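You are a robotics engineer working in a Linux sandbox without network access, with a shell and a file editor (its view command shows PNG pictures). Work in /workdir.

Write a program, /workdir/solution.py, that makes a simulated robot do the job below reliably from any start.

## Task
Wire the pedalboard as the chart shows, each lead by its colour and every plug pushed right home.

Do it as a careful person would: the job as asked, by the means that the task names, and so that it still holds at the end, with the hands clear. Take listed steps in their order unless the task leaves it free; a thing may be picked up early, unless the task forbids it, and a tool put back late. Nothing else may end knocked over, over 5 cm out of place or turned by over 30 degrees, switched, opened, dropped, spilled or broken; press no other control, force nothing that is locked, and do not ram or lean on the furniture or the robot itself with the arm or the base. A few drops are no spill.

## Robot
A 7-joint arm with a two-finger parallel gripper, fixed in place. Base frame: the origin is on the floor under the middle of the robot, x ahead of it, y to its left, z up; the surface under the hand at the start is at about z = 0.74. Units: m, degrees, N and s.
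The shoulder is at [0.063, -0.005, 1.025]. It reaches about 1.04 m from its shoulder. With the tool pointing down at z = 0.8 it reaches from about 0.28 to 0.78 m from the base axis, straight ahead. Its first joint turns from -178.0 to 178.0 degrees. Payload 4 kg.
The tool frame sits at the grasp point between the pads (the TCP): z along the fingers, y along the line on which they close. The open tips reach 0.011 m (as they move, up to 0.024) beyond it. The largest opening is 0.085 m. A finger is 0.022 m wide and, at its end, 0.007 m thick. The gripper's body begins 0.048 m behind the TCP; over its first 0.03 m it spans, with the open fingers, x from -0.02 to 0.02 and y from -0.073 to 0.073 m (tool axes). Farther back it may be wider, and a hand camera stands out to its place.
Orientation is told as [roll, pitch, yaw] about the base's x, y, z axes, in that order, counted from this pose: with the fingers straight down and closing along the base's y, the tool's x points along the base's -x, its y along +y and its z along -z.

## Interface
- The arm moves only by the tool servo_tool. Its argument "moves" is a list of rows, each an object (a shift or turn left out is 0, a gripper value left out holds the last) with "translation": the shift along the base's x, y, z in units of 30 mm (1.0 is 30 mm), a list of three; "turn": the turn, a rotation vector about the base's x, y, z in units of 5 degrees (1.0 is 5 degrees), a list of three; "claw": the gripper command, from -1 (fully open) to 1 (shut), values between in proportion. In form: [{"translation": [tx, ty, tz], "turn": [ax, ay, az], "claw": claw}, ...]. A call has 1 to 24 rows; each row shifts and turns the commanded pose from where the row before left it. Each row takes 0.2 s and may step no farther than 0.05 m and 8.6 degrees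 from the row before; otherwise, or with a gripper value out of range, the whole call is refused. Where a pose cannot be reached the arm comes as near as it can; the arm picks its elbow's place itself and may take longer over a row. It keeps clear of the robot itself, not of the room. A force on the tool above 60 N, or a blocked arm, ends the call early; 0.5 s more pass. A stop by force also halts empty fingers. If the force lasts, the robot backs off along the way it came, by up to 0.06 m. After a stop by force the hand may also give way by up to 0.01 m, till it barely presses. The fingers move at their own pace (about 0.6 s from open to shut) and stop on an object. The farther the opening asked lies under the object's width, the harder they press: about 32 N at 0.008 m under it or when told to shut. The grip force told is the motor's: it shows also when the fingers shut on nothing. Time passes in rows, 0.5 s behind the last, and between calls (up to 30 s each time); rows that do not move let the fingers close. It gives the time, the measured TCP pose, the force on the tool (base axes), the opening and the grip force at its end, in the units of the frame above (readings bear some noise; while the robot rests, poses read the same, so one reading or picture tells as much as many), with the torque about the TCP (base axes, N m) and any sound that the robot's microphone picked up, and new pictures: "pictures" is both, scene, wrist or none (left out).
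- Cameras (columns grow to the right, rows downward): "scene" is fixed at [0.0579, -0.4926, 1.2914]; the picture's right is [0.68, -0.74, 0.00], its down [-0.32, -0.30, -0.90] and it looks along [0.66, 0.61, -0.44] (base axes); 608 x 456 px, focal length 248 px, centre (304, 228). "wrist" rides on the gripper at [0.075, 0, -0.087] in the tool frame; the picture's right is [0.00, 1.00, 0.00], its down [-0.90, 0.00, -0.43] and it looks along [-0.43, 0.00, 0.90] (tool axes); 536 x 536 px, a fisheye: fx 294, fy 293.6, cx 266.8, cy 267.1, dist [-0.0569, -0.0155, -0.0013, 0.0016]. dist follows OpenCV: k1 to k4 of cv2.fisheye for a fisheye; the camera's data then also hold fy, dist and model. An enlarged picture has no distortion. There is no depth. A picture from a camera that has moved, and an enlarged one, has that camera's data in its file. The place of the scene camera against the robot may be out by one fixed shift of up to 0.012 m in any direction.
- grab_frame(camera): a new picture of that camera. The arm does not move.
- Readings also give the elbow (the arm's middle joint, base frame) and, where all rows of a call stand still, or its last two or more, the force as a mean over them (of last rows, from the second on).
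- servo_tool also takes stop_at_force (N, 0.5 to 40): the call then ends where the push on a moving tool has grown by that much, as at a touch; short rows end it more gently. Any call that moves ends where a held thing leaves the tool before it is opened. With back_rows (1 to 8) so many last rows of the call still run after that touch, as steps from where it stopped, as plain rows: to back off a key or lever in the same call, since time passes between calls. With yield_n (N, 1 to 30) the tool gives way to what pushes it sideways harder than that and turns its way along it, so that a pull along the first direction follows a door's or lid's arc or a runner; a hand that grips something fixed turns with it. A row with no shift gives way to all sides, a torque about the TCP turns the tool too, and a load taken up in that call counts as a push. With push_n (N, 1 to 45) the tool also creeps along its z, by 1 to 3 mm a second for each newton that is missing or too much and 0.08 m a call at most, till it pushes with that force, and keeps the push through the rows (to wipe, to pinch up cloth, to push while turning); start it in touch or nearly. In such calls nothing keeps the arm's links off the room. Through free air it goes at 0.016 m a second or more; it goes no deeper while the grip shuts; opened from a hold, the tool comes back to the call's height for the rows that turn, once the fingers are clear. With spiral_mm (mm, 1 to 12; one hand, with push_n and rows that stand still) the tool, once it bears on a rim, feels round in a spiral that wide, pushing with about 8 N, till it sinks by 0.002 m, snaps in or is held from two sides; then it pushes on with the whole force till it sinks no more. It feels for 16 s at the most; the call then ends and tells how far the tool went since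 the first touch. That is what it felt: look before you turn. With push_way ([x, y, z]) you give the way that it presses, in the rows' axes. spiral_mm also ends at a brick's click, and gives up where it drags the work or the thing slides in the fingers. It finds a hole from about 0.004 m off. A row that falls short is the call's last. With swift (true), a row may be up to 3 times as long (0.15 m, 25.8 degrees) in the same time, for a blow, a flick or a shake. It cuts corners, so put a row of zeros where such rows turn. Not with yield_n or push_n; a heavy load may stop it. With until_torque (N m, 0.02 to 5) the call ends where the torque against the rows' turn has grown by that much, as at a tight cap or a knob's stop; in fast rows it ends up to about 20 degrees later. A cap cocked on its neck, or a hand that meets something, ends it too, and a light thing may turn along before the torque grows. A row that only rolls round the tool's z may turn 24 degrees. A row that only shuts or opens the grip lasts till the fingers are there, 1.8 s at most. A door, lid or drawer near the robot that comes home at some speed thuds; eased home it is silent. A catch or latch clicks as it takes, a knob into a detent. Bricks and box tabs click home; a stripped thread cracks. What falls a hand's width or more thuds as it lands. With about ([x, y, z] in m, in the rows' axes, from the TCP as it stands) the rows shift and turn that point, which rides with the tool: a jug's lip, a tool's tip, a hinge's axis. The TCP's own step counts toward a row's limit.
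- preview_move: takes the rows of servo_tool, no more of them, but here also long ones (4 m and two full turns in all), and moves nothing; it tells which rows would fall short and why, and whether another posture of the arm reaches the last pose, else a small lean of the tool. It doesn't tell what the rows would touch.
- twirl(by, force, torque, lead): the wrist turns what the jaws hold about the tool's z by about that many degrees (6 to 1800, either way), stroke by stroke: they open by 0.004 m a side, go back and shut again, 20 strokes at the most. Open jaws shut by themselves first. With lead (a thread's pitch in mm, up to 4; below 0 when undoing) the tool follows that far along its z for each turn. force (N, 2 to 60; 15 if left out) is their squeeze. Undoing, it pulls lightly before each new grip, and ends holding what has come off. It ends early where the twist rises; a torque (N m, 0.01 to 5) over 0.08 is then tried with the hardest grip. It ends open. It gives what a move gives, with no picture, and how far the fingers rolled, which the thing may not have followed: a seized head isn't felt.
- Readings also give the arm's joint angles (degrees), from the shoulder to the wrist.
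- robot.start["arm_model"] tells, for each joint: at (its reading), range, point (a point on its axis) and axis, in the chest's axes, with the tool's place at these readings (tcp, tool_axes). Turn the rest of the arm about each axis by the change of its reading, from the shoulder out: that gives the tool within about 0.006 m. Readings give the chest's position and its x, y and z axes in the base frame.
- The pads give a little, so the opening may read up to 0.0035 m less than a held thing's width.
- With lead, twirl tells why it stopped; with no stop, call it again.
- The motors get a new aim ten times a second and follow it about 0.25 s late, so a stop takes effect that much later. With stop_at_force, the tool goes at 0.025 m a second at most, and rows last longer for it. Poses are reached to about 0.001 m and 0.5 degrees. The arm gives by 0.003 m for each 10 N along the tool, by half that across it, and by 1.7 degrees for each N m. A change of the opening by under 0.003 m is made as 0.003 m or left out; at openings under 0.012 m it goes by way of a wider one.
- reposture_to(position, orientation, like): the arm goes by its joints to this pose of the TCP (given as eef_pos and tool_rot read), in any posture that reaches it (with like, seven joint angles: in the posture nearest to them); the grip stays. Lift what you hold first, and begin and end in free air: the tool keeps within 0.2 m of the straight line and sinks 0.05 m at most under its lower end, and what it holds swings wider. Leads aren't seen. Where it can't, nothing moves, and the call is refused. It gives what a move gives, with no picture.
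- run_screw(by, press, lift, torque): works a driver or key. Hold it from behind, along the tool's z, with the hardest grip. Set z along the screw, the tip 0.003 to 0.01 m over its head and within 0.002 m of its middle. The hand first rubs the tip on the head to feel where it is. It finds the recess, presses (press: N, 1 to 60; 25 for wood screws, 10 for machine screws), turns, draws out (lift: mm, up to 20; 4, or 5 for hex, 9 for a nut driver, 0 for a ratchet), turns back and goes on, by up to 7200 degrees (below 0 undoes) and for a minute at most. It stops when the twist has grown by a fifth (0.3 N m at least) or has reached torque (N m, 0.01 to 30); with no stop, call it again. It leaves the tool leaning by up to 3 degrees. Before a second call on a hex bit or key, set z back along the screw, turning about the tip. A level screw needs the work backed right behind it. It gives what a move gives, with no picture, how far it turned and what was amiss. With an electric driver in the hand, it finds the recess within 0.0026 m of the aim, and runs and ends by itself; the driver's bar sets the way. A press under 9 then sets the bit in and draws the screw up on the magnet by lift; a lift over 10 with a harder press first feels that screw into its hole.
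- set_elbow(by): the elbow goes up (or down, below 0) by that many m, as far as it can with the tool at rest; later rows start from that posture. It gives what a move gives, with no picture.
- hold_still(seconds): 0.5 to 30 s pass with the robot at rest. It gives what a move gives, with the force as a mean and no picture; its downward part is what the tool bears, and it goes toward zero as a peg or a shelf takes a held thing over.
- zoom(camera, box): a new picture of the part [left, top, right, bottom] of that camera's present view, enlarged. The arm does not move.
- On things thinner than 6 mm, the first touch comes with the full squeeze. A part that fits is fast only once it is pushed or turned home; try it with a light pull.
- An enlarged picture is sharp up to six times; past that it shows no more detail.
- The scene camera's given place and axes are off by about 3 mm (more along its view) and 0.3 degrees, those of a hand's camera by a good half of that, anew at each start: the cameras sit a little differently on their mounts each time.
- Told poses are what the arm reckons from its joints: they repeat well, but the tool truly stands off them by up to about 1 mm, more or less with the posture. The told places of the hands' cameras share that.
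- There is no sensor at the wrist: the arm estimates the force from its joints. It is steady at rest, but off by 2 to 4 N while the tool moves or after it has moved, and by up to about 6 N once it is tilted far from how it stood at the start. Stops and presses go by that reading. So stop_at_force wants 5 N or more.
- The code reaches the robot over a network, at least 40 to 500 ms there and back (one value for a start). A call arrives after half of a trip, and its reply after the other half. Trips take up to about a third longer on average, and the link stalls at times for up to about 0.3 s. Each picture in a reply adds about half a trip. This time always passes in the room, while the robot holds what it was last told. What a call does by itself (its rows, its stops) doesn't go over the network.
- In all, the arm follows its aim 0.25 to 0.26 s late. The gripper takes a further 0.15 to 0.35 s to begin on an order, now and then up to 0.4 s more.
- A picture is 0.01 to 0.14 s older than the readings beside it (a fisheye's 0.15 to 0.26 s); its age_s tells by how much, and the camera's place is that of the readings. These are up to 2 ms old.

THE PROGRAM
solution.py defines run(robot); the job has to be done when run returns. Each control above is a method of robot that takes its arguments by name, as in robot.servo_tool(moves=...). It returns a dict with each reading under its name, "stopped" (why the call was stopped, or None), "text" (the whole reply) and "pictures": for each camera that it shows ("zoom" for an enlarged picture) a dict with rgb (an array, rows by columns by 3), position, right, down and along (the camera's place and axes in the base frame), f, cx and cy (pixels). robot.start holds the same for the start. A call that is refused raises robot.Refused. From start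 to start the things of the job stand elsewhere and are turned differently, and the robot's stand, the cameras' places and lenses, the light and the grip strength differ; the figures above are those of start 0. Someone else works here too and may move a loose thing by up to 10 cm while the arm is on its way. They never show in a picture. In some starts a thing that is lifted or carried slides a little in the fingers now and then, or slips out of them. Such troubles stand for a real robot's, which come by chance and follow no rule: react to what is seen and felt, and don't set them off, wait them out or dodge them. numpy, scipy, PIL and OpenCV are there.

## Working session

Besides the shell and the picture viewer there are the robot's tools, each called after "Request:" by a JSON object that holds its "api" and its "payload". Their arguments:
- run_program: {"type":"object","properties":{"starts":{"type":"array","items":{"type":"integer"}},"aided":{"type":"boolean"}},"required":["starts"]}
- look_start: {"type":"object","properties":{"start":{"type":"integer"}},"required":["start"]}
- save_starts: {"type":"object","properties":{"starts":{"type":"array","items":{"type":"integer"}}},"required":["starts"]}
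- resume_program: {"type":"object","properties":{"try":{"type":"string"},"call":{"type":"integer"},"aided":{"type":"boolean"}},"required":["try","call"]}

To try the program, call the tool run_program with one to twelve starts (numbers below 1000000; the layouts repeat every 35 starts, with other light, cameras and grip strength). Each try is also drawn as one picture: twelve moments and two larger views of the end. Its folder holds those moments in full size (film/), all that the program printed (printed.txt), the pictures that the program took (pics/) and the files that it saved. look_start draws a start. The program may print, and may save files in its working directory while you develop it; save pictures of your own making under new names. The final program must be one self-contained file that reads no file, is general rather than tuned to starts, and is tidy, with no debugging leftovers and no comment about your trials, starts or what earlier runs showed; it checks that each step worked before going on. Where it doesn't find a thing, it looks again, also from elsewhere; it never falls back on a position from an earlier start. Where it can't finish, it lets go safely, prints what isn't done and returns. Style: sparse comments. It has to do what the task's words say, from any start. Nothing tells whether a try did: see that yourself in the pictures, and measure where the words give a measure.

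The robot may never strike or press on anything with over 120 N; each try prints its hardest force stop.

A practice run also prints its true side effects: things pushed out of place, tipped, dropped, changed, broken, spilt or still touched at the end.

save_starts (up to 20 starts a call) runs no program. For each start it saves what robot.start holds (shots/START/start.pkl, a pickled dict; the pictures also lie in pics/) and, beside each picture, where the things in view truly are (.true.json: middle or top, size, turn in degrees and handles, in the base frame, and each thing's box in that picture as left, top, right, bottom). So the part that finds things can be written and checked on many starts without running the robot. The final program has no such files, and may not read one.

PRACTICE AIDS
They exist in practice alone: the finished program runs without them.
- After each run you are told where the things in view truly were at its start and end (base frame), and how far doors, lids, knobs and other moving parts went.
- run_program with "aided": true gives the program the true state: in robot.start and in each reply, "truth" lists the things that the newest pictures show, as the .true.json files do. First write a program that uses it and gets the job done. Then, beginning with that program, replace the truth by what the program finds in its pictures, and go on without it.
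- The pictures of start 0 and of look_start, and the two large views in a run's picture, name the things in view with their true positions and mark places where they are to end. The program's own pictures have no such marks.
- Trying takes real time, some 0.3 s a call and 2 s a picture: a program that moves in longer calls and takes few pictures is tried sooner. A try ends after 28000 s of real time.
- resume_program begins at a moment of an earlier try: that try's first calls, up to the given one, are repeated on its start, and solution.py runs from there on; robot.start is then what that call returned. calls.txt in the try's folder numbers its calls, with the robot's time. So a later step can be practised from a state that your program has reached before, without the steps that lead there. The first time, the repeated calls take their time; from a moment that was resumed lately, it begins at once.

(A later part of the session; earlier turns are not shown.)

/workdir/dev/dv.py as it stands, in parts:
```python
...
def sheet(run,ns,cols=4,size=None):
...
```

```bash
cd /workdir && cat dev/p5_steps.py
```

```text
CAMERA = np.array([0.075, 0.0, -0.087])
SURVEY = 0.317
HOVER = 0.22
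CARRY = 0.07
ARCH = 0.19
HOLD_AT = -0.003
CORD_RADIUS = 0.0025
TAUT = 15
# The hand's half widths in x and y at several z of the tool frame.
SECTIONS = np.array([(0.04, 0.065, -0.09), (0.02, 0.06, -0.048), (0.013, 0.038, -0.026),
                     (PAD_HALF, 0.022, -0.01), (PAD_HALF, 0.02, TIPS)])
HAND_POINTS = np.concatenate([box(CAMERA, 0.02, 0.03, 0.015),
                              *(lattice((-x, x), span(y, y / 2), z) for x, y, z in SECTIONS)])
OBSTACLES = np.array([((-0.008, 0.12), (-0.295, 0.295), (0, TABLE + 0.025)),
                      ((-0.002, 0.12), (-0.274, 0.274), (0, TABLE + 0.066)),
                      ((0.015, 0.12), (-0.265, 0.265), (0, TABLE + 0.085)),
                      ((0.12, 1), (-0.31, 0.31), (0, 2)),
                      ((-1, 1), (0.47, 1), (0, 2))])


def socket_place(name):
    return np.array([0.0, SOCKETS[name], SOCKET_Z])


def look_down(arm, x, y, distance=SURVEY, yaw=0, opening=None):
    """Bring the camera this far from a place on the table, as nearly over it as the arm reaches."""
    at = np.array([x, y, TABLE])
    arm.move(arm.leaning(at, arm.easy_yaw(at, yaw), CAMERA + distance * Z), opening=opening)


def calibrate(arm):
    """Find the hand camera's true place from how it sees the open pads."""
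    pose = arm.pose
    views = [arm.zoom(pose.position + box(side * 0.046 * Y, 0.012, 0.012, 0.012) @ pose.axes.T)
             .move_to_frame(pose.position, pose.axes) for side in (-1, 1)]
    shift, share = camera_error(views, arm.width)
    log("calibrate", shift * 1000, share)  #DBG
    if share > 0.5:
        arm.camera_shift = arm.camera_shift + shift
    return share > 0.5


def find_sockets(arm):
    """From over the board, set the frame by the row of sockets; False if they aren't there."""
    holes = []
    calibrated = arm.camera_shift.any() or calibrate(arm)
    for side in (-1, 1):
        look_down(arm, -0.16, 0.14 * side)
        calibrated = calibrated or calibrate(arm)
        for y in (0.07 * side, 0.21 * side):
            holes += find_holes(arm.zoom(box(np.array([0, y, SOCKET_Z]), 0.02, 0.075, 0.02)))
    count, shift, yaw = match_sockets(holes)
    log("board", count, shift, yaw)  #DBG
    if count >= 7:
        arm.move_frame(shift, yaw)
    DEV["frame"](arm.origin, arm.frame)  #DBG
    return count >= 7


def find_board(arm):
    views = [View(picture) for picture in arm.robot.start["pictures"].values()]
    for _ in range(3):
        arm.move_frame(*guess_board(views))
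        arm.flip_wrist(Pose(np.array([-0.22, 0, 0.98]), 0))
        arm.move(arm.pose)
        if find_sockets(arm):
            return
        arm.origin, arm.frame = np.zeros(3), np.eye(3)
        arm.reckon()
        views = [View(arm.robot.grab_frame(camera="scene")["pictures"]["scene"])]
        for turn in (-120, 120, 0):
            arm.move(replace(arm.command, yaw=arm.middle_yaw(arm.command.position) + turn))
            views.append(arm.look())
    raise Setback("the pedalboard was not found")


def read_chart(arm):
    """Face the chart, from other places too if need be, and return the sockets that it gives each lead."""
    for x, y, pitch in ((-0.1, 0, 36), (-0.1, 0, 30), (-0.05, 0.06, 33), (-0.05, -0.06, 33), (-0.15, 0, 40)):
        pose = Pose(np.array([x, y, TABLE + 0.34]), 0, 0, pitch)
        if not arm.reaches(pose):
            continue
        arm.move(pose)
        rough = find_drawing(arm.look())
        y, height = np.mean(list(rough.values()), 0) if rough else (0, 0.13)
        view = arm.zoom(on_chart(y + span(0.21, 0.21), height + span(0.06, 0.06)).reshape(-1, 3))
        drawing = find_drawing(view)
        chart = drawing and read_lines(view, drawing)
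        log("chart", x, y, pitch, bool(rough), bool(drawing), chart)  #DBG
        if chart:
            return chart
    raise Setback("the chart could not be read")


@dataclass
class Held:
    """A plug in the fingers: its centre in the tool's frame, and the tool's pitch that makes it level."""
    colour: str
    centre: np.ndarray
    pitch: float

    @classmethod
    def of(cls, plug, pose):
        return cls(plug.colour, pose.local(plug.centre), pose.pitch - plug.pitch)

    def plug(self, pose):
        axis = replace(pose, pitch=pose.pitch - self.pitch).axes @ -X
        return Plug(self.colour, pose.place(self.centre), bearing(axis), np.degrees(np.arcsin(axis[2])))


def grasps(arm, filled, point, yaw, radius, pitch=0, floor=TABLE):
    """Poses in reach whose pads close on a point with their lowest corner just off the floor, the best first."""
    corners = box(TIPS * Z, PAD_HALF - 0.002, radius + PLAY / 2 + PAD_THICK - 0.002, 0)
    for roll, lean in LEANS:
        pose = Pose(point, arm.easy_yaw(point, yaw), roll, pitch + lean)
        height = floor + 0.0015 - (corners @ pose.axes[2]).min()
        pose = pose.shifted(pose.axes[:, 2] * (height - point[2]) / pose.axes[2, 2])
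        bites = abs(roll) < 1400 * radius and pose.pitch <= 27
        if bites and arm.reaches(pose) and arm.reaches(pose.shifted(CARRY * Z)) and not collides(pose, filled):
            yield pose


def collides(pose, filled):
    """Whether the hand would meet the board, the chart, the wall or a plug in a filled socket."""
    points = (pose.position + HAND_POINTS @ pose.axes.T)[:, None]
    plugs = pose.local(lattice(np.arange(-0.05, 0, 0.005), [SOCKETS[name] for name in filled], SOCKET_Z + 0.004))
    gaps = [np.abs(plugs[:, k]) - np.interp(plugs[:, 2], SECTIONS[:, 2], SECTIONS[:, k]) for k in (0, 1)]
    return ((points > OBSTACLES[..., 0]) & (points < OBSTACLES[..., 1])).all(2).any() or any(np.maximum(*gaps) < 0.009)


def come_down(arm, pose, radius):
    """Lower the open fingers to the pose; False if they land on something."""
    arm.move(*(pose.shifted(-gap * pose.axes[:, 2]) for gap in (0.1, 0.018)), step=0.025, opening=2 * radius + PLAY)
    arm.feel(pose, 8, 0.004)
    log("down", (arm.pose.position - pose.position) * 1000)  #DBG
    return arm.pose.position[2] - pose.position[2] < 0.005


def rise(arm, opening):
    """Open the fingers and draw them up and away."""
    arm.grip(opening)
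    arm.reckon()
    now = arm.command
    arm.move(now.shifted(-max(0, TABLE + 0.11 - now.position[2]) * now.axes[:, 2]), step=0.02)


def lay_down(arm):
    """Lower what the fingers hold to the table, and leave it."""
    now, width = arm.command, arm.width
    arm.move(now.shifted(min(0, TABLE + TIPS + 0.03 - now.position[2]) * Z), step=0.015)
    arm.feel(arm.command.shifted((TABLE + TIPS + 0.002 - arm.command.position[2]) * Z), 8, 0.005)
    rise(arm, width + PLAY + 0.002)


def aim(arm, held, tip, spare=0.0):
    """The pose that holds the plug level, pointing at the board, with its tip at this place; or None."""
    kind = KINDS[held.colour]
    home = arm.leaning(tip * (0, 1, 1) + spare * X, 0, held.centre, held.pitch)
    return home and home.putting(held.centre, tip - (kind.half + kind.pin) * X)


def standoff(arm, held, socket):
    """The pose before a socket from which the camera sees the pin's tip against the dark board."""
    hole = socket_place(socket)
    touching = aim(arm, held, hole)
    if touching is None:
        raise Setback(f"{socket} is out of reach")
    forward, _, down = np.abs(hole - touching.place(CAMERA))
    return touching.shifted(-min(0.005 + 0.022 * forward / down, 0.05) * X)


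def carry(arm, held, end, other_end):
    """Take the plug over in an arch that keeps its cord off the other leads."""
    start = arm.command
    path = [start.shifted(CARRY * Z)]
    for share in np.linspace(0, 1, 6):
        pose = start.towards(end, share)
        at = pose.place(held.centre)
        at[2] = TABLE + np.sqrt(max(ARCH ** 2 - np.sum((at - other_end)[:2] ** 2), CARRY ** 2))
        pose = pose.putting(held.centre, at)
        path.append(pose if arm.reaches(pose) else arm.leaning(at, pose.yaw, held.centre))
    path = [pose for pose in path if pose] + [end.shifted(0.04 * Z), end]
    arm.move(*path, step=0.03, stop_at_force=TAUT)


def hoist(arm, held, side):
    """From before a socket, lift the whole lead clear and trail it back, its other plug to that side in the open."""
    start, length = arm.command, LENGTHS[held.colour]
    far = np.clip(start.position[1] + 1.2 * length * side, -0.25, 0.25)
    places = (start.position[1] / 2, length + 0.08), (far, length), (far - 1.2 * length * side, 0.1)
    path = [arm.leaning(np.array([-0.15, y, TABLE + height]), 0, held.centre) for y, height in places]
    arm.move(start.shifted(CARRY * Z), *path, start.shifted(0.04 * Z), start, step=0.03, stop_at_force=TAUT)


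def sight(arm, held, socket):
    """Before the socket, measure how the plug sits in the fingers and where the hole is."""
    kind, hole = KINDS[held.colour], socket_place(socket)
    for _ in range(3):
        if abs(arm.width - 2 * kind.radius) > 0.0015:
            raise Setback(f"the {held.colour} plug has slipped")
        expected = held.plug(arm.pose)
        view = arm.zoom(np.r_[box(expected.centre, kind.half + 0.018, 0.012, 0.01), box(hole, 0, 0.012, 0.012)])
        seen = measure_held(expected, view)
        logplug("expect", expected)  #DBG
        logplug("in hand", seen)  #DBG
        if seen.score < 0.5:
            raise Setback(f"the {held.colour} plug does not sit well in the fingers")
        tilted = abs(seen.pitch - expected.pitch) > 4.5
        plug = replace(expected, pitch=seen.pitch if tilted else expected.pitch)
        held = Held.of(replace(plug, centre=plug.centre + seen.tip - plug.tip), arm.pose)
        if not tilted:
            break
        arm.move(standoff(arm, held, socket), step=0.01)
    holes = [found for found in find_holes(view) if np.linalg.norm(found - hole) < 0.005]
    log("hole", [(h - hole) * 1000 for h in holes])  #DBG
    return held, (holes[0] if holes else hole)


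def finger_room(pose, held):
    """How far the fingers stay from the pedal's face when the plug is home."""
    fronts = np.array([pose.place(np.array([-PAD_HALF, 0, z])) for z in (TIPS, TIPS - 0.035)])
    return held.plug(pose).at(KINDS[held.colour].half)[0] - fronts[:, 0].max()


def plug_in(arm, held, socket):
    """From before the socket, push the plug in till it snaps home."""
    kind = KINDS[held.colour]
    for _ in range(3):
        held, hole = sight(arm, held, socket)
        start = aim(arm, held, hole - 0.003 * X)
        log("room", start and finger_room(start, held) * 1000, held.pitch)  #DBG
        if start and finger_room(start, held) < 0.001:
            raise Setback(f"the {held.colour} plug sits too deep in the fingers")
        arm.move(start, step=0.01)
        heard = len(arm.heard)
        arm.press_in()
        log("pressed", (held.plug(arm.pose).tip - hole - kind.pin * X) * 1000, arm.heard[heard:])  #DBG
        if "snap" not in arm.heard[heard:] and held.plug(arm.pose).tip[0] > hole[0] + 0.004:
            arm.feel(arm.command.shifted((kind.pin + 0.01) * X), 18, 0.003)
            log("pushed", (held.plug(arm.pose).tip - hole - kind.pin * X) * 1000, arm.heard[heard:])  #DBG
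        if "snap" in arm.heard[heard:]:
            return
        arm.move(start, standoff(arm, held, socket), step=0.01)
    raise Setback(f"the {held.colour} plug did not snap home in {socket}")


def best_pinch(arm, filled, table, colour, line, radii, wanted):
    """The index of the clearest spot on a line, near the wanted one, with the pose that pinches it."""
    yaws = [bearing(way) for way in -np.gradient(line, axis=0)]
    hidden = 1 - np.convolve(table.read(table.shares[colour], line), np.ones(7) / 7, "same")
    costs = [table.crowding(line[k], yaws[k], radii[k]) + 250 * hidden[k]
             + (2 * (k - wanted) if k > wanted else 6 * (wanted - k)) for k in range(len(line))]
    log("pinch costs", wanted, np.round(costs).astype(int))  #DBG
    for k in np.argsort(costs):
        pose = next(grasps(arm, filled, line[k], yaws[k], radii[k]), None)
        if pose and abs(pose.pitch) <= 18 and line[k][0] > -0.28:
            yield k, pose


def clear_place(arm, filled, table, colour, start, overhang, anchor, tried):
    """The pose that lays a pinched lead down with its plug on the clearest part of the table not tried yet."""
    free = 1 - np.maximum(table.taken - 0.5 * table.shares[colour], 0)
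    places = lattice(np.arange(-0.21, -0.084, 0.01), np.arange(-0.33, 0.331, 0.01), TABLE)
    around = table.read(cv2.GaussianBlur(table.others(colour), (0, 0), 0.025 / table.cell), places)
    options = []
    for yaw in start.yaw + span(40, 20):
        patch = lattice(span(0.035, 0.003), span(0.027, 0.003), 0) @ turned(Z, yaw).T
        pinches = places - overhang * heading(yaw)
        costs = (1 - table.read(free, places[:, None] + patch).mean(1) + 3 * around
                 + sum(np.linalg.norm(pinches - pose.position, axis=1) < 0.06 for pose in tried)
                 + 0.25 * np.linalg.norm(pinches - start.position, axis=1)
                 + 3e-4 * abs(yaw - start.yaw) + 2e-4 * abs(yaw)
                 + 2 * np.maximum(np.linalg.norm((places - arm.shoulder)[:, :2], axis=1) - 0.68, 0)
                 + 2 * np.maximum(pinches[:, 0] + 0.07, 0) + 2 * np.maximum(-0.26 - pinches[:, 0], 0))
        if anchor is not None:
            stretch = (np.linalg.norm(pinches - anchor, axis=1) + overhang) / LENGTHS[colour]
            costs += np.maximum(stretch - 0.85, 0) + 0.3 * np.maximum(0.65 - stretch, 0)
        options += [(costs[k], pinches[k], yaw) for k in costs.argsort()[:40]]
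    for _, pinch, yaw in sorted(options, key=lambda option: option[0]):
        pose = next(grasps(arm, filled, pinch, yaw, CORD_RADIUS), None)
        if pose and abs(pose.yaw - yaw) < 1:
            return pose
    raise Setback("there is no clear place in reach")
```

```bash
cd /workdir && cat dev/p6_job.py; cat dev/p4_arm.py
```

```text
ORDER = ("black", "red", "yellow", "green", "blue")


class Job:
    def __init__(self, arm, chart):
        self.arm, self.chart = arm, chart
        self.colours = {socket: colour for colour, sockets in chart.items() for socket in sockets}
        self.order, self.swapped = list(ORDER), []
        self.filled, self.doubtful = set(), set()
        self.seen_at = {}
        self.forget_troubles()

    def forget_troubles(self):
        self.mistaken, self.tows, self.setbacks, self.blocked = [], [], 0, False

    def wired(self, colour):
        return self.filled.issuperset(self.chart[colour])

    def loose(self, table, colour):
        """The plugs of this colour that are not in a socket."""
        seated = lattice((-0.005, -0.02, -0.035), [SOCKETS[name] for name in self.filled], SOCKET_Z)
        seated = table.view.on_level(table.view.project(seated), TABLE + 0.005)
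        return [plug for plug in table.plugs(colour) if plug.centre[0] > -0.3 and abs(plug.centre[1]) < 0.47
                and all(np.linalg.norm(seated - plug.centre, axis=1) > 0.012)]

    def survey(self, y):
        look_down(self.arm, -0.15, y)
        return Map(self.arm.look(), (-0.14, y), 0.28)

    def find(self, colour, count):
        """Look from ever more places till so many loose plugs of this colour are plainly seen, and map them."""
        found, best = [], None
        first = np.clip(self.seen_at.get(colour, 0.0), -0.3, 0.3)
        others = [y for y in span(0.3, 0.15) if abs(y - first) > 0.05]
        for y in (first, *sorted(others, key=lambda y: abs(y - first))):
            table = self.survey(y)
            for other, share in table.shares.items():
                spots = table.grid[(share > 0.5) & (table.grid[..., 0] > -0.25)]
                if other not in self.seen_at and len(spots) > 300:
                    self.seen_at[other] = np.median(spots[:, 1])
            plugs = [plug for plug in self.loose(table, colour)
                     if all(np.linalg.norm(plug.centre - spot) > 0.012 for spot in self.mistaken)]
            for plug in plugs:  #DBG
                logplug("  survey", plug)  #DBG
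            if sum(plug.score - 0.4 for plug in plugs[:count]) > sum(plug.score - 0.4 for plug in found):
                found, best = plugs[:count], table
            if len(found) == count and found[-1].score > 0.68:
                break
        return found, best

    def examine(self, plug):
        """Look straight down on the plug; returns it, measured, with a map of what lies round it."""
        arm = self.arm
        for _ in range(3):
            look_down(arm, *plug.centre[:2], HOVER, plug.yaw, 2 * plug.kind.radius + PLAY)
            view = arm.zoom(plug.centre + box(0, 0.065, 0.065, 0) @ turned(Z, plug.yaw).T)
            table = Map(view, plug.centre, 0.06, 0.0005)
            plugs = [seen for seen in self.loose(table, plug.colour) if seen.score > 0.55]
            if not plugs:
                break
            seen = measure_still(min(plugs, key=lambda seen: np.linalg.norm(seen.centre - plug.centre)), view)
            logplug("hover", seen, round(table.crowding(seen.at(HOLD_AT), seen.yaw, seen.kind.radius)))  #DBG
            if np.linalg.norm(seen.centre - plug.centre) < 0.02 and abs(wrapped(seen.yaw - plug.yaw)) < 30:
                return seen, table
            plug = seen
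        self.mistaken.append(plug.centre)
        raise Setback(f"the {plug.colour} plug is not where it was seen")

    def pick(self, plug, table, socket):
        """Take the plug by its body; None if something is in the way."""
        arm, kind, point = self.arm, plug.kind, plug.at(HOLD_AT)
        covered = table.read(table.others(plug.colour), plug.at(np.arange(-0.02, kind.half, 0.001)[:, None])).sum()
        log("cover", covered)  #DBG
        if covered > 2.5 or table.crowding(point, plug.yaw, kind.radius) > 115:
            return None
        for pose in grasps(arm, self.filled, point, plug.yaw, kind.radius, 6 + 6 * min(self.setbacks, 2)):
            home = aim(arm, Held.of(plug, pose), socket_place(socket), spare=0.03)
            if pose.pitch >= -3 and abs(wrapped(pose.yaw - plug.yaw)) < 5 and home and abs(home.roll) <= 6:
                break
        else:
            log("no grasp")  #DBG
            return None
        log("grasp", pose.roll, pose.pitch)  #DBG
        if come_down(arm, pose, kind.radius):
            held = Held.of(plug, arm.pose)
            held.centre[1] = 0
            arm.grip(0)
            if abs(arm.width - 2 * kind.radius) < 0.0012:
                return held
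        self.blocked = arm.width > 0.002
        rise(arm, max(arm.width + 0.004, 2 * kind.radius + PLAY))
        raise Setback(f"the fingers did not close on the {plug.colour} plug alone")

    def tow(self, plug, anchor):
        """Bring a plug that can't be taken into the open by its cord."""
        arm, colour, kind = self.arm, plug.colour, plug.kind
        self.blocked = False
        table = self.survey(np.clip(plug.centre[1], -0.3, 0.3))
        close = Map(arm.zoom(box(plug.at(-0.05), 0.12, 0.12, 0)), plug.at(-0.05), 0.13, 0.0007)
        body = plug.at(np.arange(kind.half + kind.pin, -kind.half - BOOT, -CORD_STEP)[:, None])
        cord = close.trace(colour, plug.at(-kind.half - BOOT), plug.yaw + 180, 0.12)
        line, radii = np.r_[body, cord], np.repeat([kind.radius, CORD_RADIUS], [len(body), len(cord)])
        crossings = np.flatnonzero(close.read(close.others(colour), line[:-6]) > 0.6)
        spots = list(best_pinch(arm, self.filled, close, colour, line, radii, max([len(body) + 2, *(crossings + 4)])))
        if not spots:
            raise Setback(f"the {colour} lead can't be pinched anywhere")
        k, pose = spots[min(3 * (self.setbacks // 2), len(spots) - 1)]
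        overhang = max(k * CORD_STEP - kind.pin - kind.half, 0)
        end = clear_place(arm, self.filled, table, colour, pose, overhang, anchor, self.tows)
        log("TOW", colour, k, pose.position * 1000, pose.yaw, crossings)  #DBG
        log("place", end.position * 1000, end.yaw)  #DBG
        come_down(arm, pose.shifted(-0.002 * Z), radii[k])
        arm.grip(0)
        log("pinched", arm.width * 1000)  #DBG
        if not 0.001 < arm.width < 2 * radii[max(k - 5, 0)] + 0.002:
            rise(arm, arm.width + PLAY)
            raise Setback(f"the fingers did not close on the {colour} lead alone")
        pulls = np.arange(max([1, *(crossings[crossings < k] + 3)])) * CORD_STEP
        if anchor is not None:
            spans = np.linalg.norm(pose.position - np.outer(pulls, heading(pose.yaw)) - anchor, axis=1)
            pulls = pulls[spans <= max(spans[0], LENGTHS[colour] - overhang)]
        drawn = pose.shifted(0.004 * Z - pulls[-1] * heading(pose.yaw))
        drawn.position[:2] = np.clip(drawn.position[:2], (-0.3, -0.37), (max(pose.position[0], -0.06), 0.35))
        self.tows.append(end)
        arm.move(drawn, drawn.shifted(CARRY * Z), end.shifted(CARRY * Z + 0.015 * heading(end.yaw)),
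                 end.shifted(0.02 * Z), step=0.02, stop_at_force=TAUT)
        lay_down(arm)
        self.seen_at[colour] = (end.position + 0.03 * heading(end.yaw))[1]
        self.mistaken = []

    def lay_anew(self, socket):
        """Free a lead's loose end by lifting the lead from its seated one."""
        colour = self.colours[socket]
        log("ANEW", socket)  #DBG
        self.forget_troubles()
        plug, _ = self.view_socket(socket)
        held = plug and self.unplug(plug, socket)
        if not held:
            raise Setback(f"the {colour} plug in {socket} can't be taken")
        side = -np.sign(SOCKETS[socket])
        self.seen_at[colour] = SOCKETS[socket] + 0.22 * side
        hoist(self.arm, held, side)
        self.seat(held, socket)

    def step(self, colour):
        """Seat one more plug of this lead, or clear the way for that."""
        arm = self.arm
        empty = [name for name in self.chart[colour] if name not in self.filled]
        seated = next((name for name in self.chart[colour] if name in self.filled), None)
        troubles = len(self.tows) + self.setbacks
        plugs, table = self.find(colour, len(empty))
        if not plugs:
            self.mistaken = []
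            if any(self.inspect(name) for name in empty):
                return None
        if seated and (not plugs or troubles >= 3):
            return self.lay_anew(seated)
        if not plugs:
            raise Setback(f"no {colour} plug was found")
        if not seated and self.give_way(colour, table):
            return None
        middle = np.mean([plug.centre[1] for plug in plugs])
        near, far = (pick(empty, key=lambda name: abs(SOCKETS[name] - middle)) for pick in (min, max))
        spans = max(np.linalg.norm(plug.centre - socket_place(far)) for plug in plugs) < LENGTHS[colour] - 0.06
        socket = far if spans else near
        plugs.sort(key=lambda plug: abs(plug.centre[1] - SOCKETS[socket]), reverse=troubles % 5 >= 3)
        anchor = socket_place(seated) if seated else None
        log("STEP", colour, socket)  #DBG
        self.seen_at[colour] = plugs[0].centre[1]
        plug, table = self.examine(plugs[0])
        held = not self.blocked and self.pick(plug, table, socket)
        if not held:
            return self.tow(plug, anchor)
        carry(arm, held, standoff(arm, held, socket), anchor if seated else plugs[-1].centre)
        self.seen_at[colour] = SOCKETS[socket]
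        self.seat(held, socket)
        self.seen_at[colour] = np.clip(plugs[-1].centre[1], SOCKETS[socket] - 0.22, SOCKETS[socket] + 0.22)
        self.forget_troubles()

    def give_way(self, colour, table):
        """Let a loose lead that lies on this one go first, once for each pair, so that it isn't dragged along."""
        for upper in table.lying_over(colour):
            if not self.wired(upper) and {upper, colour} not in self.swapped:
                log("SWAP", upper, colour)  #DBG
                self.swapped.append({upper, colour})
                self.order.remove(upper)
                self.order.insert(self.order.index(colour), upper)
                return True
        return False

    def seat(self, held, socket):
        self.doubtful.add(socket)
        plug_in(self.arm, held, socket)
        self.doubtful.discard(socket)
        self.filled.add(socket)
        rise(self.arm, 2 * KINDS[held.colour].radius + PLAY)

    def unplug(self, plug, socket):
        """Take a plug that sticks in this socket and draw it out; None if the fingers can't get at it."""
        arm, radius = self.arm, plug.kind.radius
        pose = next(grasps(arm, self.filled - {socket}, plug.at(HOLD_AT), 0, radius, 12, SOCKET_Z - 0.009), None)
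        if not (pose and come_down(arm, pose, radius)):
            rise(arm, 2 * radius + PLAY)
            return None
        held = Held.of(plug, arm.pose)
        self.filled.discard(socket)
        arm.grip(0)
        arm.move(standoff(arm, held, socket), step=0.005)
        return held

    def view_socket(self, socket):
        """The plug that sticks in this socket, if any, and whether the plug or the bare hole was seen."""
        arm, hole = self.arm, socket_place(socket)
        for x, y in ((-0.08, -0.03), (-0.11, 0.05), (-0.11, -0.05)):
            look_down(arm, x, hole[1] + y, HOVER + 0.03)
            view = arm.zoom(box(hole - 0.035 * X, 0.045, 0.02, 0))
            plug = measure_plugged(self.colours[socket], hole, view)
            if plug or any(np.linalg.norm(found - hole) < 0.005 for found in find_holes(view)):
                return plug, True
        log("seat unseen", socket)  #DBG
        return None, False

    def inspect(self, socket):
        """See whether a plug is right home in this socket; one that is only partly in is plugged in anew."""
        plug, seen = self.view_socket(socket)
        log("seat", socket, plug and -plug.at(plug.kind.half)[0] * 1000, plug and plug.score)  #DBG
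        home = plug and socket in self.filled and plug.at(plug.kind.half)[0] > -0.0025
        if seen and not home:
            self.filled.discard(socket)
            held = plug and self.unplug(plug, socket)
            if held:
                self.seat(held, socket)
        return socket in self.filled

    def let_go(self):
        """Lay down what the fingers hold, away from the board, and bring the hand up."""
        arm = self.arm
        if arm.reply["grasp_force"] > 10 and arm.width > 0.001:
            arm.move(arm.command.shifted(min(0, -0.1 - arm.command.position[0]) * X), step=0.01)
            lay_down(arm)
        else:
            rise(arm, 0.024)

    def attempt(self, action, *arguments):
        try:
            action(*arguments)
        except (Setback, self.arm.robot.Refused) as setback:
            print(f"Trying again: {setback}")
            log("SETBACK", setback)  #DBG
            self.setbacks += 1
            self.blocked |= self.setbacks % 3 == 0
            try:
                self.let_go()
            except (Setback, self.arm.robot.Refused):
                self.arm.grip(0.024)

    def check(self, sockets):
        """Inspect these sockets, and all filled ones if a plug was heard to pop out."""
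        sockets = {*sockets, *(self.filled if "pop" in self.arm.heard else ())}
        self.arm.heard, self.doubtful = "", set()
        for socket in sorted(sockets, key=SOCKETS.get):
            self.attempt(self.inspect, socket)

    def wire(self):
        for _ in range(3):
            tries, last = dict.fromkeys(ORDER, 12), None
            while colour := next((name for name in self.order if tries[name] and not self.wired(name)), None):
                if colour != last:
                    self.forget_troubles()
                last = colour
                tries[colour] -= 1
                self.attempt(self.step, colour)
                self.check(self.doubtful)
            self.check(self.colours)
            if self.filled.issuperset(self.colours):
                break
        self.attempt(look_down, self.arm, -0.15, 0)
        self.arm.look()  #DBG
        return [f"{colour} in {socket}" for socket, colour in self.colours.items() if socket not in self.filled]


def run(robot):
    robot = DEV["wrap"](robot)  #DBG
    arm = Arm(robot)
    try:
        find_board(arm)
        chart = read_chart(arm)
    except (Setback, robot.Refused) as setback:
        print(f"No lead is wired: {setback}")
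        return
    missing = Job(arm, chart).wire()
    print("Not done: " + ", ".join(missing) if missing else "All ten plugs are home.")


UPPER_ARM, FOREARM, HAND = 0.421, 0.3145, 0.31
REACH = 0.705
LEANS = sorted(((roll, pitch) for roll in range(-24, 25, 3) for pitch in range(-30, 31, 3)),
               key=lambda lean: np.hypot(2 * lean[0], lean[1]))


class Setback(Exception):
    """A step did not work; the job goes on from a fresh look."""


class Arm:
    """The arm and its hand camera, in the board's frame."""

    def __init__(self, robot):
        self.robot, self.reply = robot, robot.start
        self.origin, self.frame = np.zeros(3), np.eye(3)
        self.lens = View(robot.start["pictures"]["wrist"]).move_to_frame(self.pose.position, self.pose.axes)
        self.camera_shift = np.zeros(3)
        self.heard = ""
        self.reckon()

    def move_frame(self, shift, yaw):
        self.origin, self.frame = self.origin + self.frame @ shift, self.frame @ turned(Z, yaw)
        self.reckon()

    def reckon(self, command=None):
        """Keep track of the commanded pose, which readings show only to about a millimetre."""
        self.rests = self.rests + 1 if command else 1
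        self.command = command.towards(self.pose, 1 / self.rests) if command else self.pose

    @property
    def shoulder(self):
        place = np.add(self.reply["chest position"], self.robot.start["arm_model"]["point"][1])
        return (place - self.origin) @ self.frame

    @property
    def pose(self):
        """The measured pose; its yaw counts on past half a turn as the last joint does."""
        position = (self.reply["eef_pos"] - self.origin) @ self.frame
        turn = self.frame.T @ Rotation.from_euler("xyz", self.reply["tool_rot"], degrees=True).as_matrix()
        yaw, roll, pitch = Rotation.from_matrix(turn).as_euler("ZXY", degrees=True)
        near = bearing(position - self.shoulder) + self.reply["joint angles"][6] + 180 * (not self.flipped)
        return Pose(position, near + wrapped(yaw - near), roll, -pitch)

    @property
    def flipped(self):
        return self.reply["joint angles"][5] < 0

    @property
    def width(self):
        return self.reply["grip_width"]

    def middle_yaw(self, position):
        """The yaw that leaves the last joint in the middle of its range at this place."""
        now = self.pose
        swing = bearing(position - self.shoulder) - bearing(now.position - self.shoulder)
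        return now.yaw - self.reply["joint angles"][6] + swing

    def easy_yaw(self, position, yaw):
        middle = self.middle_yaw(position)
        return middle + np.clip(wrapped(yaw - middle), -165, 165)

    def reaches(self, pose):
        """Whether the arm is neither stretched out, folded up nor straight at the wrist in this pose."""
        fingers = pose.axes[:, 2]
        wrist = pose.position - HAND * fingers - self.shoulder
        length = np.linalg.norm(wrist)
        if not 0.27 < length < REACH:
            return False
        forearm = np.arcsin(wrist[2] / length) - np.arccos(
            (length ** 2 + FOREARM ** 2 - UPPER_ARM ** 2) / (2 * length * FOREARM))
        hand = np.arctan2(fingers[2], fingers @ unit(wrist * (1, 1, 0)))
        return 14 < np.degrees(forearm - hand) < 108

    def leaning(self, at, yaw, point=np.zeros(3), pitch=None):
        """The most upright pose in reach that puts a point of the tool at a place, or None."""
        leans = LEANS if pitch is None else [(roll, pitch) for roll, level in LEANS if level == 0]
        poses = (Pose(at, yaw, *lean).putting(point, at) for lean in leans)
        return next((pose for pose in poses if self.reaches(pose)), None)

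    def rows(self, start, end, step):
        turn = np.linalg.norm([end.yaw - start.yaw, end.roll - start.roll, end.pitch - start.pitch])
        count = int(max(np.linalg.norm(end.position - start.position) / step, turn / 7)) + 1
        poses = [start.towards(end, k / count) for k in range(count + 1)]
        return [{"translation": (self.frame @ (b.position - a.position) / 0.03).tolist(),
                 "turn": (self.frame @ Rotation.from_matrix(b.axes @ a.axes.T).as_rotvec(degrees=True) / 5).tolist()}
                for a, b in zip(poses, poses[1:])]

    def servo(self, rows, **limits):
        """Run the rows; False if something ended them early."""
        for first in range(0, len(rows), 24):
            self.reply = self.robot.servo_tool(moves=rows[first:first + 24], **limits)
            self.heard += " ".join(re.findall(r"heard:.*", self.reply["text"]))
            if self.reply["stopped"] or "out of reach" in self.reply["text"]:
                self.reckon()
                return False
        return True

    def move(self, *poses, step=0.045, opening=None, **limits):
        """Go through free air from pose to pose."""
        if any(pose is None for pose in poses):
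            raise Setback("a place is out of reach")
        rows = []
        for start, end in zip((self.command, *poses), poses):
            rows += self.rows(start, end, step) + [{}]
        if opening is not None:
            rows[0]["claw"] = 1 - 2 * opening / 0.085
        if self.servo(rows, **limits):
            self.reckon(poses[-1])
        elif self.reply["stopped"] or np.linalg.norm(self.pose.position - poses[-1].position) > 0.015:
            raise Setback(self.reply["stopped"] or "a place is out of reach")

    def feel(self, pose, force, step):
        """Go to the pose in short rows; True if that much force was met on the way."""
        if self.servo(self.rows(self.command, pose, step), stop_at_force=force):
            self.command = pose
            return False
        return True

    def press_in(self):
        """Push towards the board, feeling round for the hole."""
        self.servo([{}] * 4, push_n=25, push_way=self.frame[:, 0].tolist(), spiral_mm=5)
        self.reckon()

    def grip(self, opening):
        self.servo([{"claw": 1 - 2 * opening / 0.085}])

    def flip_wrist(self, pose):
        """Take the posture whose last joint can turn far to both sides of the board's direction."""
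        for back in (0.0, 0.05, 0.1, 0.15):
            at = self.origin + self.frame @ (pose.position - back * unit((pose.position - self.shoulder) * (1, 1, 0)))
            yaw = bearing(self.frame[:, 0]) + pose.yaw
            azimuth = bearing(at - self.origin - self.frame @ self.shoulder)
            for side in (-1, 1):
                like = [azimuth + 15 * side, 25, 30 * side, 95, 160 * side, -65, wrapped(yaw - azimuth + 20 * side)]
                try:
                    self.reply = self.robot.reposture_to(position=at.tolist(), orientation=[0, 0, yaw], like=like)
                except self.robot.Refused:
                    continue
                self.reckon()
                if self.flipped:
                    return
        raise Setback("the wrist could not be turned over")

    def view(self, picture):
        view = View(picture).move_to_frame(self.origin, self.frame)
        view.position = view.position + self.pose.axes @ self.camera_shift
        return view

    def look(self):
        return self.view(self.robot.grab_frame(camera="wrist")["pictures"]["wrist"])

    def zoom(self, points):
        """An enlarged picture that holds these points."""
        pixels = self.lens.project(self.pose.local(points) - self.camera_shift)
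        size = np.array(self.lens.rgb.shape[1::-1])
        half = np.clip(np.ptp(pixels, axis=0).max() / 2, size.min() / 12, size.min() / 4)
        middle = np.clip((pixels.min(0) + pixels.max(0)) / 2, half, size - half)
        box = [int(edge) for edge in np.r_[middle - half, middle + half]]
        return self.view(self.robot.zoom(camera="wrist", box=box)["pictures"]["zoom"])
```

```bash
cd /workdir && python3 dev/lg.py 021_start67 -f | sed -n '/STEP yellow DRIVE/,/STEP green/p' | head -80
```

```text
 72 196.2 STEP yellow DRIVE 18V
 74 198.5 hover yellow [-41.5 -30. 745.4] yaw 0.6 pitch 0.0 score 1.00 0
 80 227.6 in hand yellow [-57.3 210. 777. ] yaw 0.1 pitch -2.1 score 0.91
 84 237.9 . servo 4 [-14.5 210. 831.7] [-1.1, 0.9, 44.7] F [ 1.6 1.7 -1.6] w 0.0195 j [-44, -135, -99, -35] e 1.09 ['out of reach, approached as far as the arm can: row 3
 84 237.9 SETBACK a place is out of reach
 88 242.1 STEP yellow POWER 18V
 90 245.8 hover yellow [-50.5 -57. 745.4] yaw -57.4 pitch 0.0 score 1.00 0
 96 261.7 in hand yellow [-60.4 -29.4 778.9] yaw 0.2 pitch -1.2 score 0.88
102 273.4 STEP green POWER 9V
```

```bash
cd /workdir && python3 dev/lg.py 021_start74 -f | awk '$1>=115 && $1<=150' | head -80; cat dev/dv.py | head -70
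```

```text
115 339.1 STEP green POWER 9V
117 342.6 hover green [ -17. -308.4 745.4] yaw -29.7 pitch 0.0 score 0.89 0
119 349.1 down [-1.45 -0.96 3.65]
123 374.3 in hand green [-58.3 -68.1 778.3] yaw -0.4 pitch -1.2 score 0.97
125 381.2 . servo 4 [-14.8 -69.8 806. ] [-0.6, -10.2, 44.9] F [-0.3 1.8 -1. ] w 0.0 j [-42, -131, -52, -46] e 1.27 ['the tool went since the first touch: [0.0099, 0.01, 0
125 381.2 pressed [ 5.6 -0.16 3.03]
126 383.1 pushed [5.59 0.39 3.07]
127 385.8 SETBACK the green plug has slipped
131 390.9 seat POWER 9V None None
133 393.4 STEP green POWER 9V
135 396.7 hover green [-26.6 -76.4 745.4] yaw 11.0 pitch 0.0 score 0.83 0
135 396.7 grasp -6 6
140 413.0 in hand green [-53.9 -69.8 777.6] yaw -0.2 pitch -1.7 score 0.94
146 426.7 STEP green CHORUS 9V
148 430.9 hover green [ -84. -257.8 745.4] yaw -58.0 pitch 0.0 score 0.97 0
"""offline helpers"""
import pickle,glob,os,sys,json
exec(''.join(open(f).read() for f in sorted(glob.glob('/workdir/dev/p[1-8]_*.py'))))
from cam import save,tile
np.set_printoptions(precision=2,suppress=True,linewidth=200)
log=logplug=lambda *a:None
def calls(run):
    out=[];f=open(f'/workdir/runs/{run}/log.pkl','rb')
    while True:
        try: c=pickle.load(f)
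        except EOFError: break
        out.append(c if not isinstance(c[2],str) else (c[0],c[1],{}))
    return out
_P={}
def picfile(run,n):
    if run not in _P:
        ns=[k for k,c in enumerate(calls(run)) if any(x!='scene' for x in c[2].get('pictures',{}))]
        _P[run]=dict(zip(ns,sorted(f for f in glob.glob(f'/workdir/runs/{run}/pics/*.png') if 'scene' not in f)))
    return [_P[run][max(k for k in _P[run] if k<=n)]]
def sheet(run,ns,cols=4,size=None):
    ims=[]
    for n in ns:
        r,n=(run,n) if isinstance(n,int) else n
        f=[x for x in picfile(r,n) if 'scene' not in x][0]
        im=np.ascontiguousarray(cv2.imread(f)[...,::-1])
        if size: im=cv2.resize(im,(size,size),interpolation=cv2.INTER_AREA)
        cv2.putText(im,str(n),(3,20),0,0.7,(255,0,255),2);ims.append(im)
    save('/workdir/pics/a.png',tile(ims,cols))
class Run:
    def __init__(s,run):
        s.run=run;s.C=calls(run);s.origin,s.frame=pickle.load(open(f'/workdir/runs/{run}/frame.pkl','rb'))
        s.lines=open(f'/workdir/runs/{run}/log.txt').read().split('\n')
        l=[l for l in s.lines if 'calibrate' in l][-1]
        s.shift=np.array(l[l.index('[')+1:l.index(']')].split(),float)/1000
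    def tagged(s,tag): return [(int(l.split()[0]),l) for l in s.lines if tag in l]
    def reading(s,n):
        while 'eef_pos' not in s.C[n][2]: n-=1
        return s.C[n][2]
    def pose(s,n):
        r=s.reading(n)
        y,ro,p=Rotation.from_matrix(s.frame.T@Rotation.from_euler('xyz',r['tool_rot'],degrees=True).as_matrix()).as_euler('ZXY',degrees=True)
        return Pose((r['eef_pos']-s.origin)@s.frame,y,ro,-p)
    def view(s,n):
        while not s.C[n][2].get('pictures'): n-=1
        k,p=list(s.C[n][2]['pictures'].items())[-1];p=dict(p)
        p['rgb']=cv2.imread([x for x in picfile(s.run,n) if 'scene' not in x][0])[...,::-1]
        v=View(p).move_to_frame(s.origin,s.frame);v.position=v.position+s.pose(n).axes@s.shift
        return v
    def truth(s,n,colour=None):
        out=[];yaw0=bearing(s.frame[:,0])
        for t in s.C[n][2].get('truth',[]):
            if 'plug' in t['name'] and (colour is None or colour in t['name']):
                p=Plug(t['name'].split()[0],(np.array(t['centre'])-s.origin)@s.frame,wrapped(t.get('yaw',0)+90-yaw0),90-t.get('tilt',90))
                p.centre=p.at(-0.010 if 'jack' in t['name'] else 0);out.append(p)
        return out
```

```bash
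cd /workdir && sed -n '/^ *7[2-9] /p;/^ *8[0-9] /p' runs/021_start67/log.txt | cut -c1-420; echo; sed -n '/^ *11[5-9] /p;/^ *12[0-9] /p' runs/021_start74/log.txt | cut -c1-520
```

```text
 72  196.2   survey yellow [-42.  -30.  745.5] yaw 0.0 pitch 0.0 score 0.94 
 72  196.2   survey yellow [-40.  -94.  745.5] yaw 0.0 pitch 0.0 score 0.93 
 72  196.2 over yellow {}
 72  196.2 STEP yellow DRIVE 18V
 73  198.5       . servo 5  [ 33.8 -29.9 872.3] [-0.2, -0.1, 44.8] F [ 0.3 -0.6  1. ] w 0.0195 j [-46, -138, -83, -31] e 1.21 
 74  198.5 hover yellow [-41.5 -30.  745.4] yaw 0.6 pitch 0.0 score 1.00 0 
 74  198.5 cover 0.0
 74  198.5 grasp 0 9
 75  201.6       . servo 10  [-50.5 -30.1 784.2] [-0.1, -8.7, 45.4] F [ 1.1 -0.1 -1.4] w 0.0195 j [-41, -129, -49, -53] e 1.27 
 76  203.2       . servo 5 8 [-47.9 -30.1 766.1] [-0.1, -8.7, 45.3] F [ 1.4 -0.4  0.3] w 0.0195 j [-40, -128, -48, -54] e 1.26 
 76  203.2 down [-0.05  0.02 -0.51]
 77  204.5       . servo 1  [-47.4 -30.7 767.2] [0.0, -9.1, 45.7] F [ 0.4 -1.3  1.5] w 0.0109 j [-40, -128, -47, -54] e 1.26 
 78  224.5       . servo 24 15 [-62.8 209.5 829.9] [0.0, -9.0, 45.3] F [ 0.7 -0.8  0.8] w 0.0109 j [-42, -133, -68, -60] e 1.22 
 79  227.6       . servo 6 15 [-61.9 209.7 797.6] [-0.2, -8.6, 44.8] F [1.3 1.  0.2] w 0.0109 j [-41, -132, -66, -62] e 1.2 
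 80  227.6 expect yellow [-55.5 209.6 776.9] yaw -0.3 pitch -0.1 score 0.00 
 80  227.6 in hand yellow [-57.3 210.  777. ] yaw 0.1 pitch -2.1 score 0.91 
 80  227.6 hole [array([0.12, 0.42, 0.  ])]
 80  227.6 room 4.1 8.68
 81  229.7       . servo 5  [-31.7 209.5 798.3] [0.0, -8.9, 44.8] F [ 0.7 -0.  -0.9] w 0.0109 j [-41, -132, -69, -57] e 1.19 
 82  235.4       . servo 4  [-13.9 210.3 799.4] [-1.4, 1.2, 44.7] F [-0.4 -0.5 -0.2] w 0.0109 j [-43, -136, -94, -37] e 1.09 ['the tool went since the first touch: [0.0084, 0.0092, 0.0005]', 'heard: snap', 'stopped in row 4: it sank and bears again, or is held from two sides; ']
 82  235.4 pressed [ 0.45 -0.27 -3.65] heard: snap
 83  236.7       . servo 1  [-13.9 210.3 799.5] [-1.4, 1.2, 44.7] F [ 0.8 -0.3  0. ] w 0.0195 j [-43, -136, -94, -37] e 1.09 
 84  237.9       . servo 4  [-14.5 210.  831.7] [-1.1, 0.9, 44.7] F [ 1.6  1.7 -1.6] w 0.0195 j [-44, -135, -99, -35] e 1.09 ['out of reach, approached as far as the arm can: row 3 (row 3: joint 4 ']
 84  237.9 SETBACK a place is out of reach
 85  239.1       . servo 1  [-14.4 209.8 831.6] [-1.1, 0.9, 44.7] F [ 1.6  1.8 -1.7] w 0.0238 j [-44, -135, -99, -35] e 1.09 
 86  240.2       . servo 2  [-15.4 209.4 850.3] [-1.0, 0.5, 44.7] F [ 2.   1.  -0.6] w 0.0238 j [-44, -135, -100, -35] e 1.11 
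 87  242.1       . servo 5  [-86.7 209.5 974.4] [0.0, -2.8, 45.1] F [ 0.2  0.2 -0.8] w 0.0238 j [-49, -137, -93, -52] e 1.25 
 88  242.1   survey yellow [-50.1 -57.4 745.5] yaw -60.0 pitch 0.0 score 0.83 
 88  242.1 STEP yellow POWER 18V
 89  245.8       . servo 10  [ -11.3 -122.5  872.8] [-0.1, 0.3, -15.0] F [1.2 0.4 0. ] w 0.0195 j [-39, -147, -72, -86] e 1.27 

115  339.1   survey green [ -50.6 -364.5  745.5] yaw -30.0 pitch 0.0 score 0.91 
115  339.1   survey green [ -18.5 -309.   745.5] yaw -30.0 pitch 0.0 score 0.90 
115  339.1 over green {}
115  339.1 STEP green POWER 9V
116  342.6       . servo 6  [  46.4 -346.4  872.6] [-0.2, 0.1, 14.9] F [0.4 1.  1.5] w 0.0203 j [-41, -143, -84, -30] e 1.21 
117  342.6 hover green [ -17.  -308.4  745.4] yaw -29.7 pitch 0.0 score 0.89 0 
117  342.6 cover 0.0
117  342.6 grasp 0 12
118  346.9       . servo 11  [ -26.8 -302.6  784. ] [0.0, -11.9, 15.3] F [0.8 1.2 0.9] w 0.0203 j [-33, -132, -43, -56] e 1.28 
119  349.1       . servo 5 8 [ -25.  -305.7  770.5] [0.4, -12.1, 15.2] F [ 0.1 -0.1  1.5] w 0.0199 j [-32, -131, -41, -56] e 1.27 ['stopped in row 5: the force on the tool changed by as much as was aske']
119  349.1 down [-1.45 -0.96  3.65]
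120  350.6       . servo 1  [ -24.4 -303.8  771.3] [-0.1, -12.0, 15.3] F [-0.4  1.8  1.1] w 0.0101 j [-32, -132, -42, -56] e 1.27 
121  369.9       . servo 24 15 [-61.4 -91.8 835.8] [-0.3, -11.9, 41.9] F [ 2.5  0.8 -0.8] w 0.0101 j [-42, -131, -47, -53] e 1.31 
122  374.3       . servo 7 15 [-65.5 -67.9 802.9] [-0.3, -11.9, 44.8] F [-0.   1.4  0.6] w 0.0101 j [-40, -127, -43, -55] e 1.3 
123  374.3 expect green [-57.2 -68.1 777.8] yaw -0.3 pitch -0.2 score 0.00 
123  374.3 in hand green [-58.3 -68.1 778.3] yaw -0.4 pitch -1.2 score 0.97 
123  374.3 hole [array([ 0.08, -0.13,  0.  ])]
123  374.3 room 5.52 12.08
124  377.6       . servo 5  [-33.6 -69.8 803. ] [-0.3, -12.0, 45.4] F [-0.1  0.1  1.3] w 0.0101 j [-41, -128, -47, -50] e 1.28 
125  381.2       . servo 4  [-14.8 -69.8 806. ] [-0.6, -10.2, 44.9] F [-0.3  1.8 -1. ] w 0.0 j [-42, -131, -52, -46] e 1.27 ['the tool went since the first touch: [0.0099, 0.01, 0.0032]', 'stopped in row 4: the held thing left the tool; the commanded pose is ']
125  381.2 pressed [ 5.6  -0.16  3.03] 
126  383.1       . servo 7 18 [-14.6 -69.3 806.3] [-0.7, -9.7, 45.1] F [-1.   3.7  0. ] w 0.0 j [-42, -131, -53, -46] e 1.27 ['stopped in row 5: the force on the tool changed by as much as was aske']
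126  383.1 pushed [5.59 0.39 3.07] 
127  385.8       . servo 9  [-64.6 -70.5 801.5] [0.0, -12.7, 44.9] F [ 1.6 -0.4  0.4] w 0.0 j [-39, -126, -42, -56] e 1.3 
127  385.8 SETBACK the green plug has slipped
128  387.4       . servo 1  [-64.6 -70.3 801.4] [0.0, -12.7, 44.9] F [ 1.6 -0.4  0.5] w 0.0241 j [-39, -126, -42, -56] e 1.3 
129  389.1       . servo 4  [-76.  -70.4 849.4] [0.0, -12.7, 44.9] F [ 1.1  0.6 -2. ] w 0.0241 j [-43, -131, -47, -53] e 1.33 
```

```bash
cd /workdir && grep -h -B3 " down " runs/0{14,17,21}_*/log.txt | grep -E "grasp|TOW|down" | awk '/grasp/{t="G"} /TOW/{t="T"} / down /{print t, $0}' | sed 's/\[/ /;s/\]/ /' | awk '{print $1, $NF}' | sort -k1,1 -k2,2g | awk '{a[$1]=a[$1]" "$2} END{for(k in a) print k, a[k]}'; cd dev; python3 -c "
from dv import *
sheet('021_start74',[115,117,123,131],4,450)"
```

```text
T  0.3 0.4 0.4 0.6 0.6 0.6 0.6 0.6 0.6 0.6 0.6 0.6 0.6 0.7 0.7 0.7 0.7 0.7 0.7 0.7 0.7 0.7 0.7 0.7 0.7 0.7 0.7 0.7 0.7 0.7 0.7 0.8 0.8 0.8 0.8 0.8 0.9 0.9 0.9 0.9 0.9 0.9 0.9 0.9 0.9 1. 1. 1. 1.
G  -1.21 -1.11 -1.11 -1.11 -1.01 -1.01 -1.01 -0.91 -0.91 -0.91 -0.81 -0.81 -0.81 -0.81 -0.81 -0.81 -0.81 -0.81 -0.81 -0.81 -0.81 -0.8 -0.71 -0.71 -0.71 -0.71 -0.71 -0.71 -0.71 -0.71 -0.71 -0.71 -0.71 -0.71 -0.71 -0.71 -0.71 -0.71 -0.65 -0.65 -0.65 -0.61 -0.61 -0.61 -0.61 -0.61 -0.61 -0.61 -0.61 -0.61 -0.61 -0.61 -0.61 -0.61 -0.61 -0.61 -0.51 -0.51 -0.51 -0.51 -0.51 -0.51 -0.51 -0.51 -0.51 -0.51 -0.51 -0.51 -0.51 -0.51 -0.51 -0.51 -0.51 -0.51 -0.51 -0.51 -0.51 -0.51 -0.51 -0.51 -0.51 -0.51 -0.51 -0.51 -0.51 -0.49 -0.41 -0.41 -0.41 -0.41 -0.41 -0.41 -0.41 -0.41 -0.41 -0.41 -0.41 -0.41 -0.41 -0.41 -0.41 -0.41 -0.41 -0.41 -0.41 -0.41 -0.41 -0.31 -0.31 -0.31 -0.31 -0.31 -0.31 -0.31 -0.31 -0.31 -0.31 -0.31 -0.31 -0.31 -0.31 -0.31 -0.31 -0.31 -0.31 -0.31 -0.31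 -0.31 -0.31 -0.31 -0.31 -0.31 -0.31 -0.31 -0.31 -0.25 -0.21 -0.21 -0.21 -0.21 -0.21 -0.21 -0.21 -0.21 -0.21 -0.21 -0.21 -0.21 -0.21 -0.21 -0.21 -0.21 -0.21 -0.21 -0.19 -0.15 -0.14 -0.11 -0.11 -0.11 -0.11 -0.11 -0.11 -0.11 -0.11 -0.11 -0.11 -0.11 -0.11 -0.11 -0.11 -0.11 -0.11 -0.11 -0.11 -0.11 -0.11 -0.05 -0.05 -0.05 -0.01 -0.01 -0.01 -0.01 -0.01 -0.01 -0.01 -0.01 -0.01 -0.01 -0.01 -0.01 -0.01 -0.01 -0.01 -0.01 -0.01 -0.01 -0.01 -0.01 -0.01 -0.01 -0.01 -0.01 -0.01 0.09 0.09 0.09 0.09 0.09 0.09 0.09 0.09 0.09 0.09 0.09 0.09 0.09 0.19 0.19 0.19 0.19 0.19 0.19 0.29 0.29 0.29 0.29 0.29 0.29 0.29 0.29 0.39 0.39 0.39 0.39 0.4 0.4 0.4 0.49 0.49 0.49 0.59 0.6 0.69 0.8 0.89 0.89 0.9 0.9 1. 1.09 1.09 1.1 1.19 1.29 1.39 1.49 1.59 1.69 1.79 2.09 2.29 2.39 2.39 2.49 2.69 2.79 2.89 2.99 3.49 3.65 4.19 4.7 7.89 8.99 9.29
```

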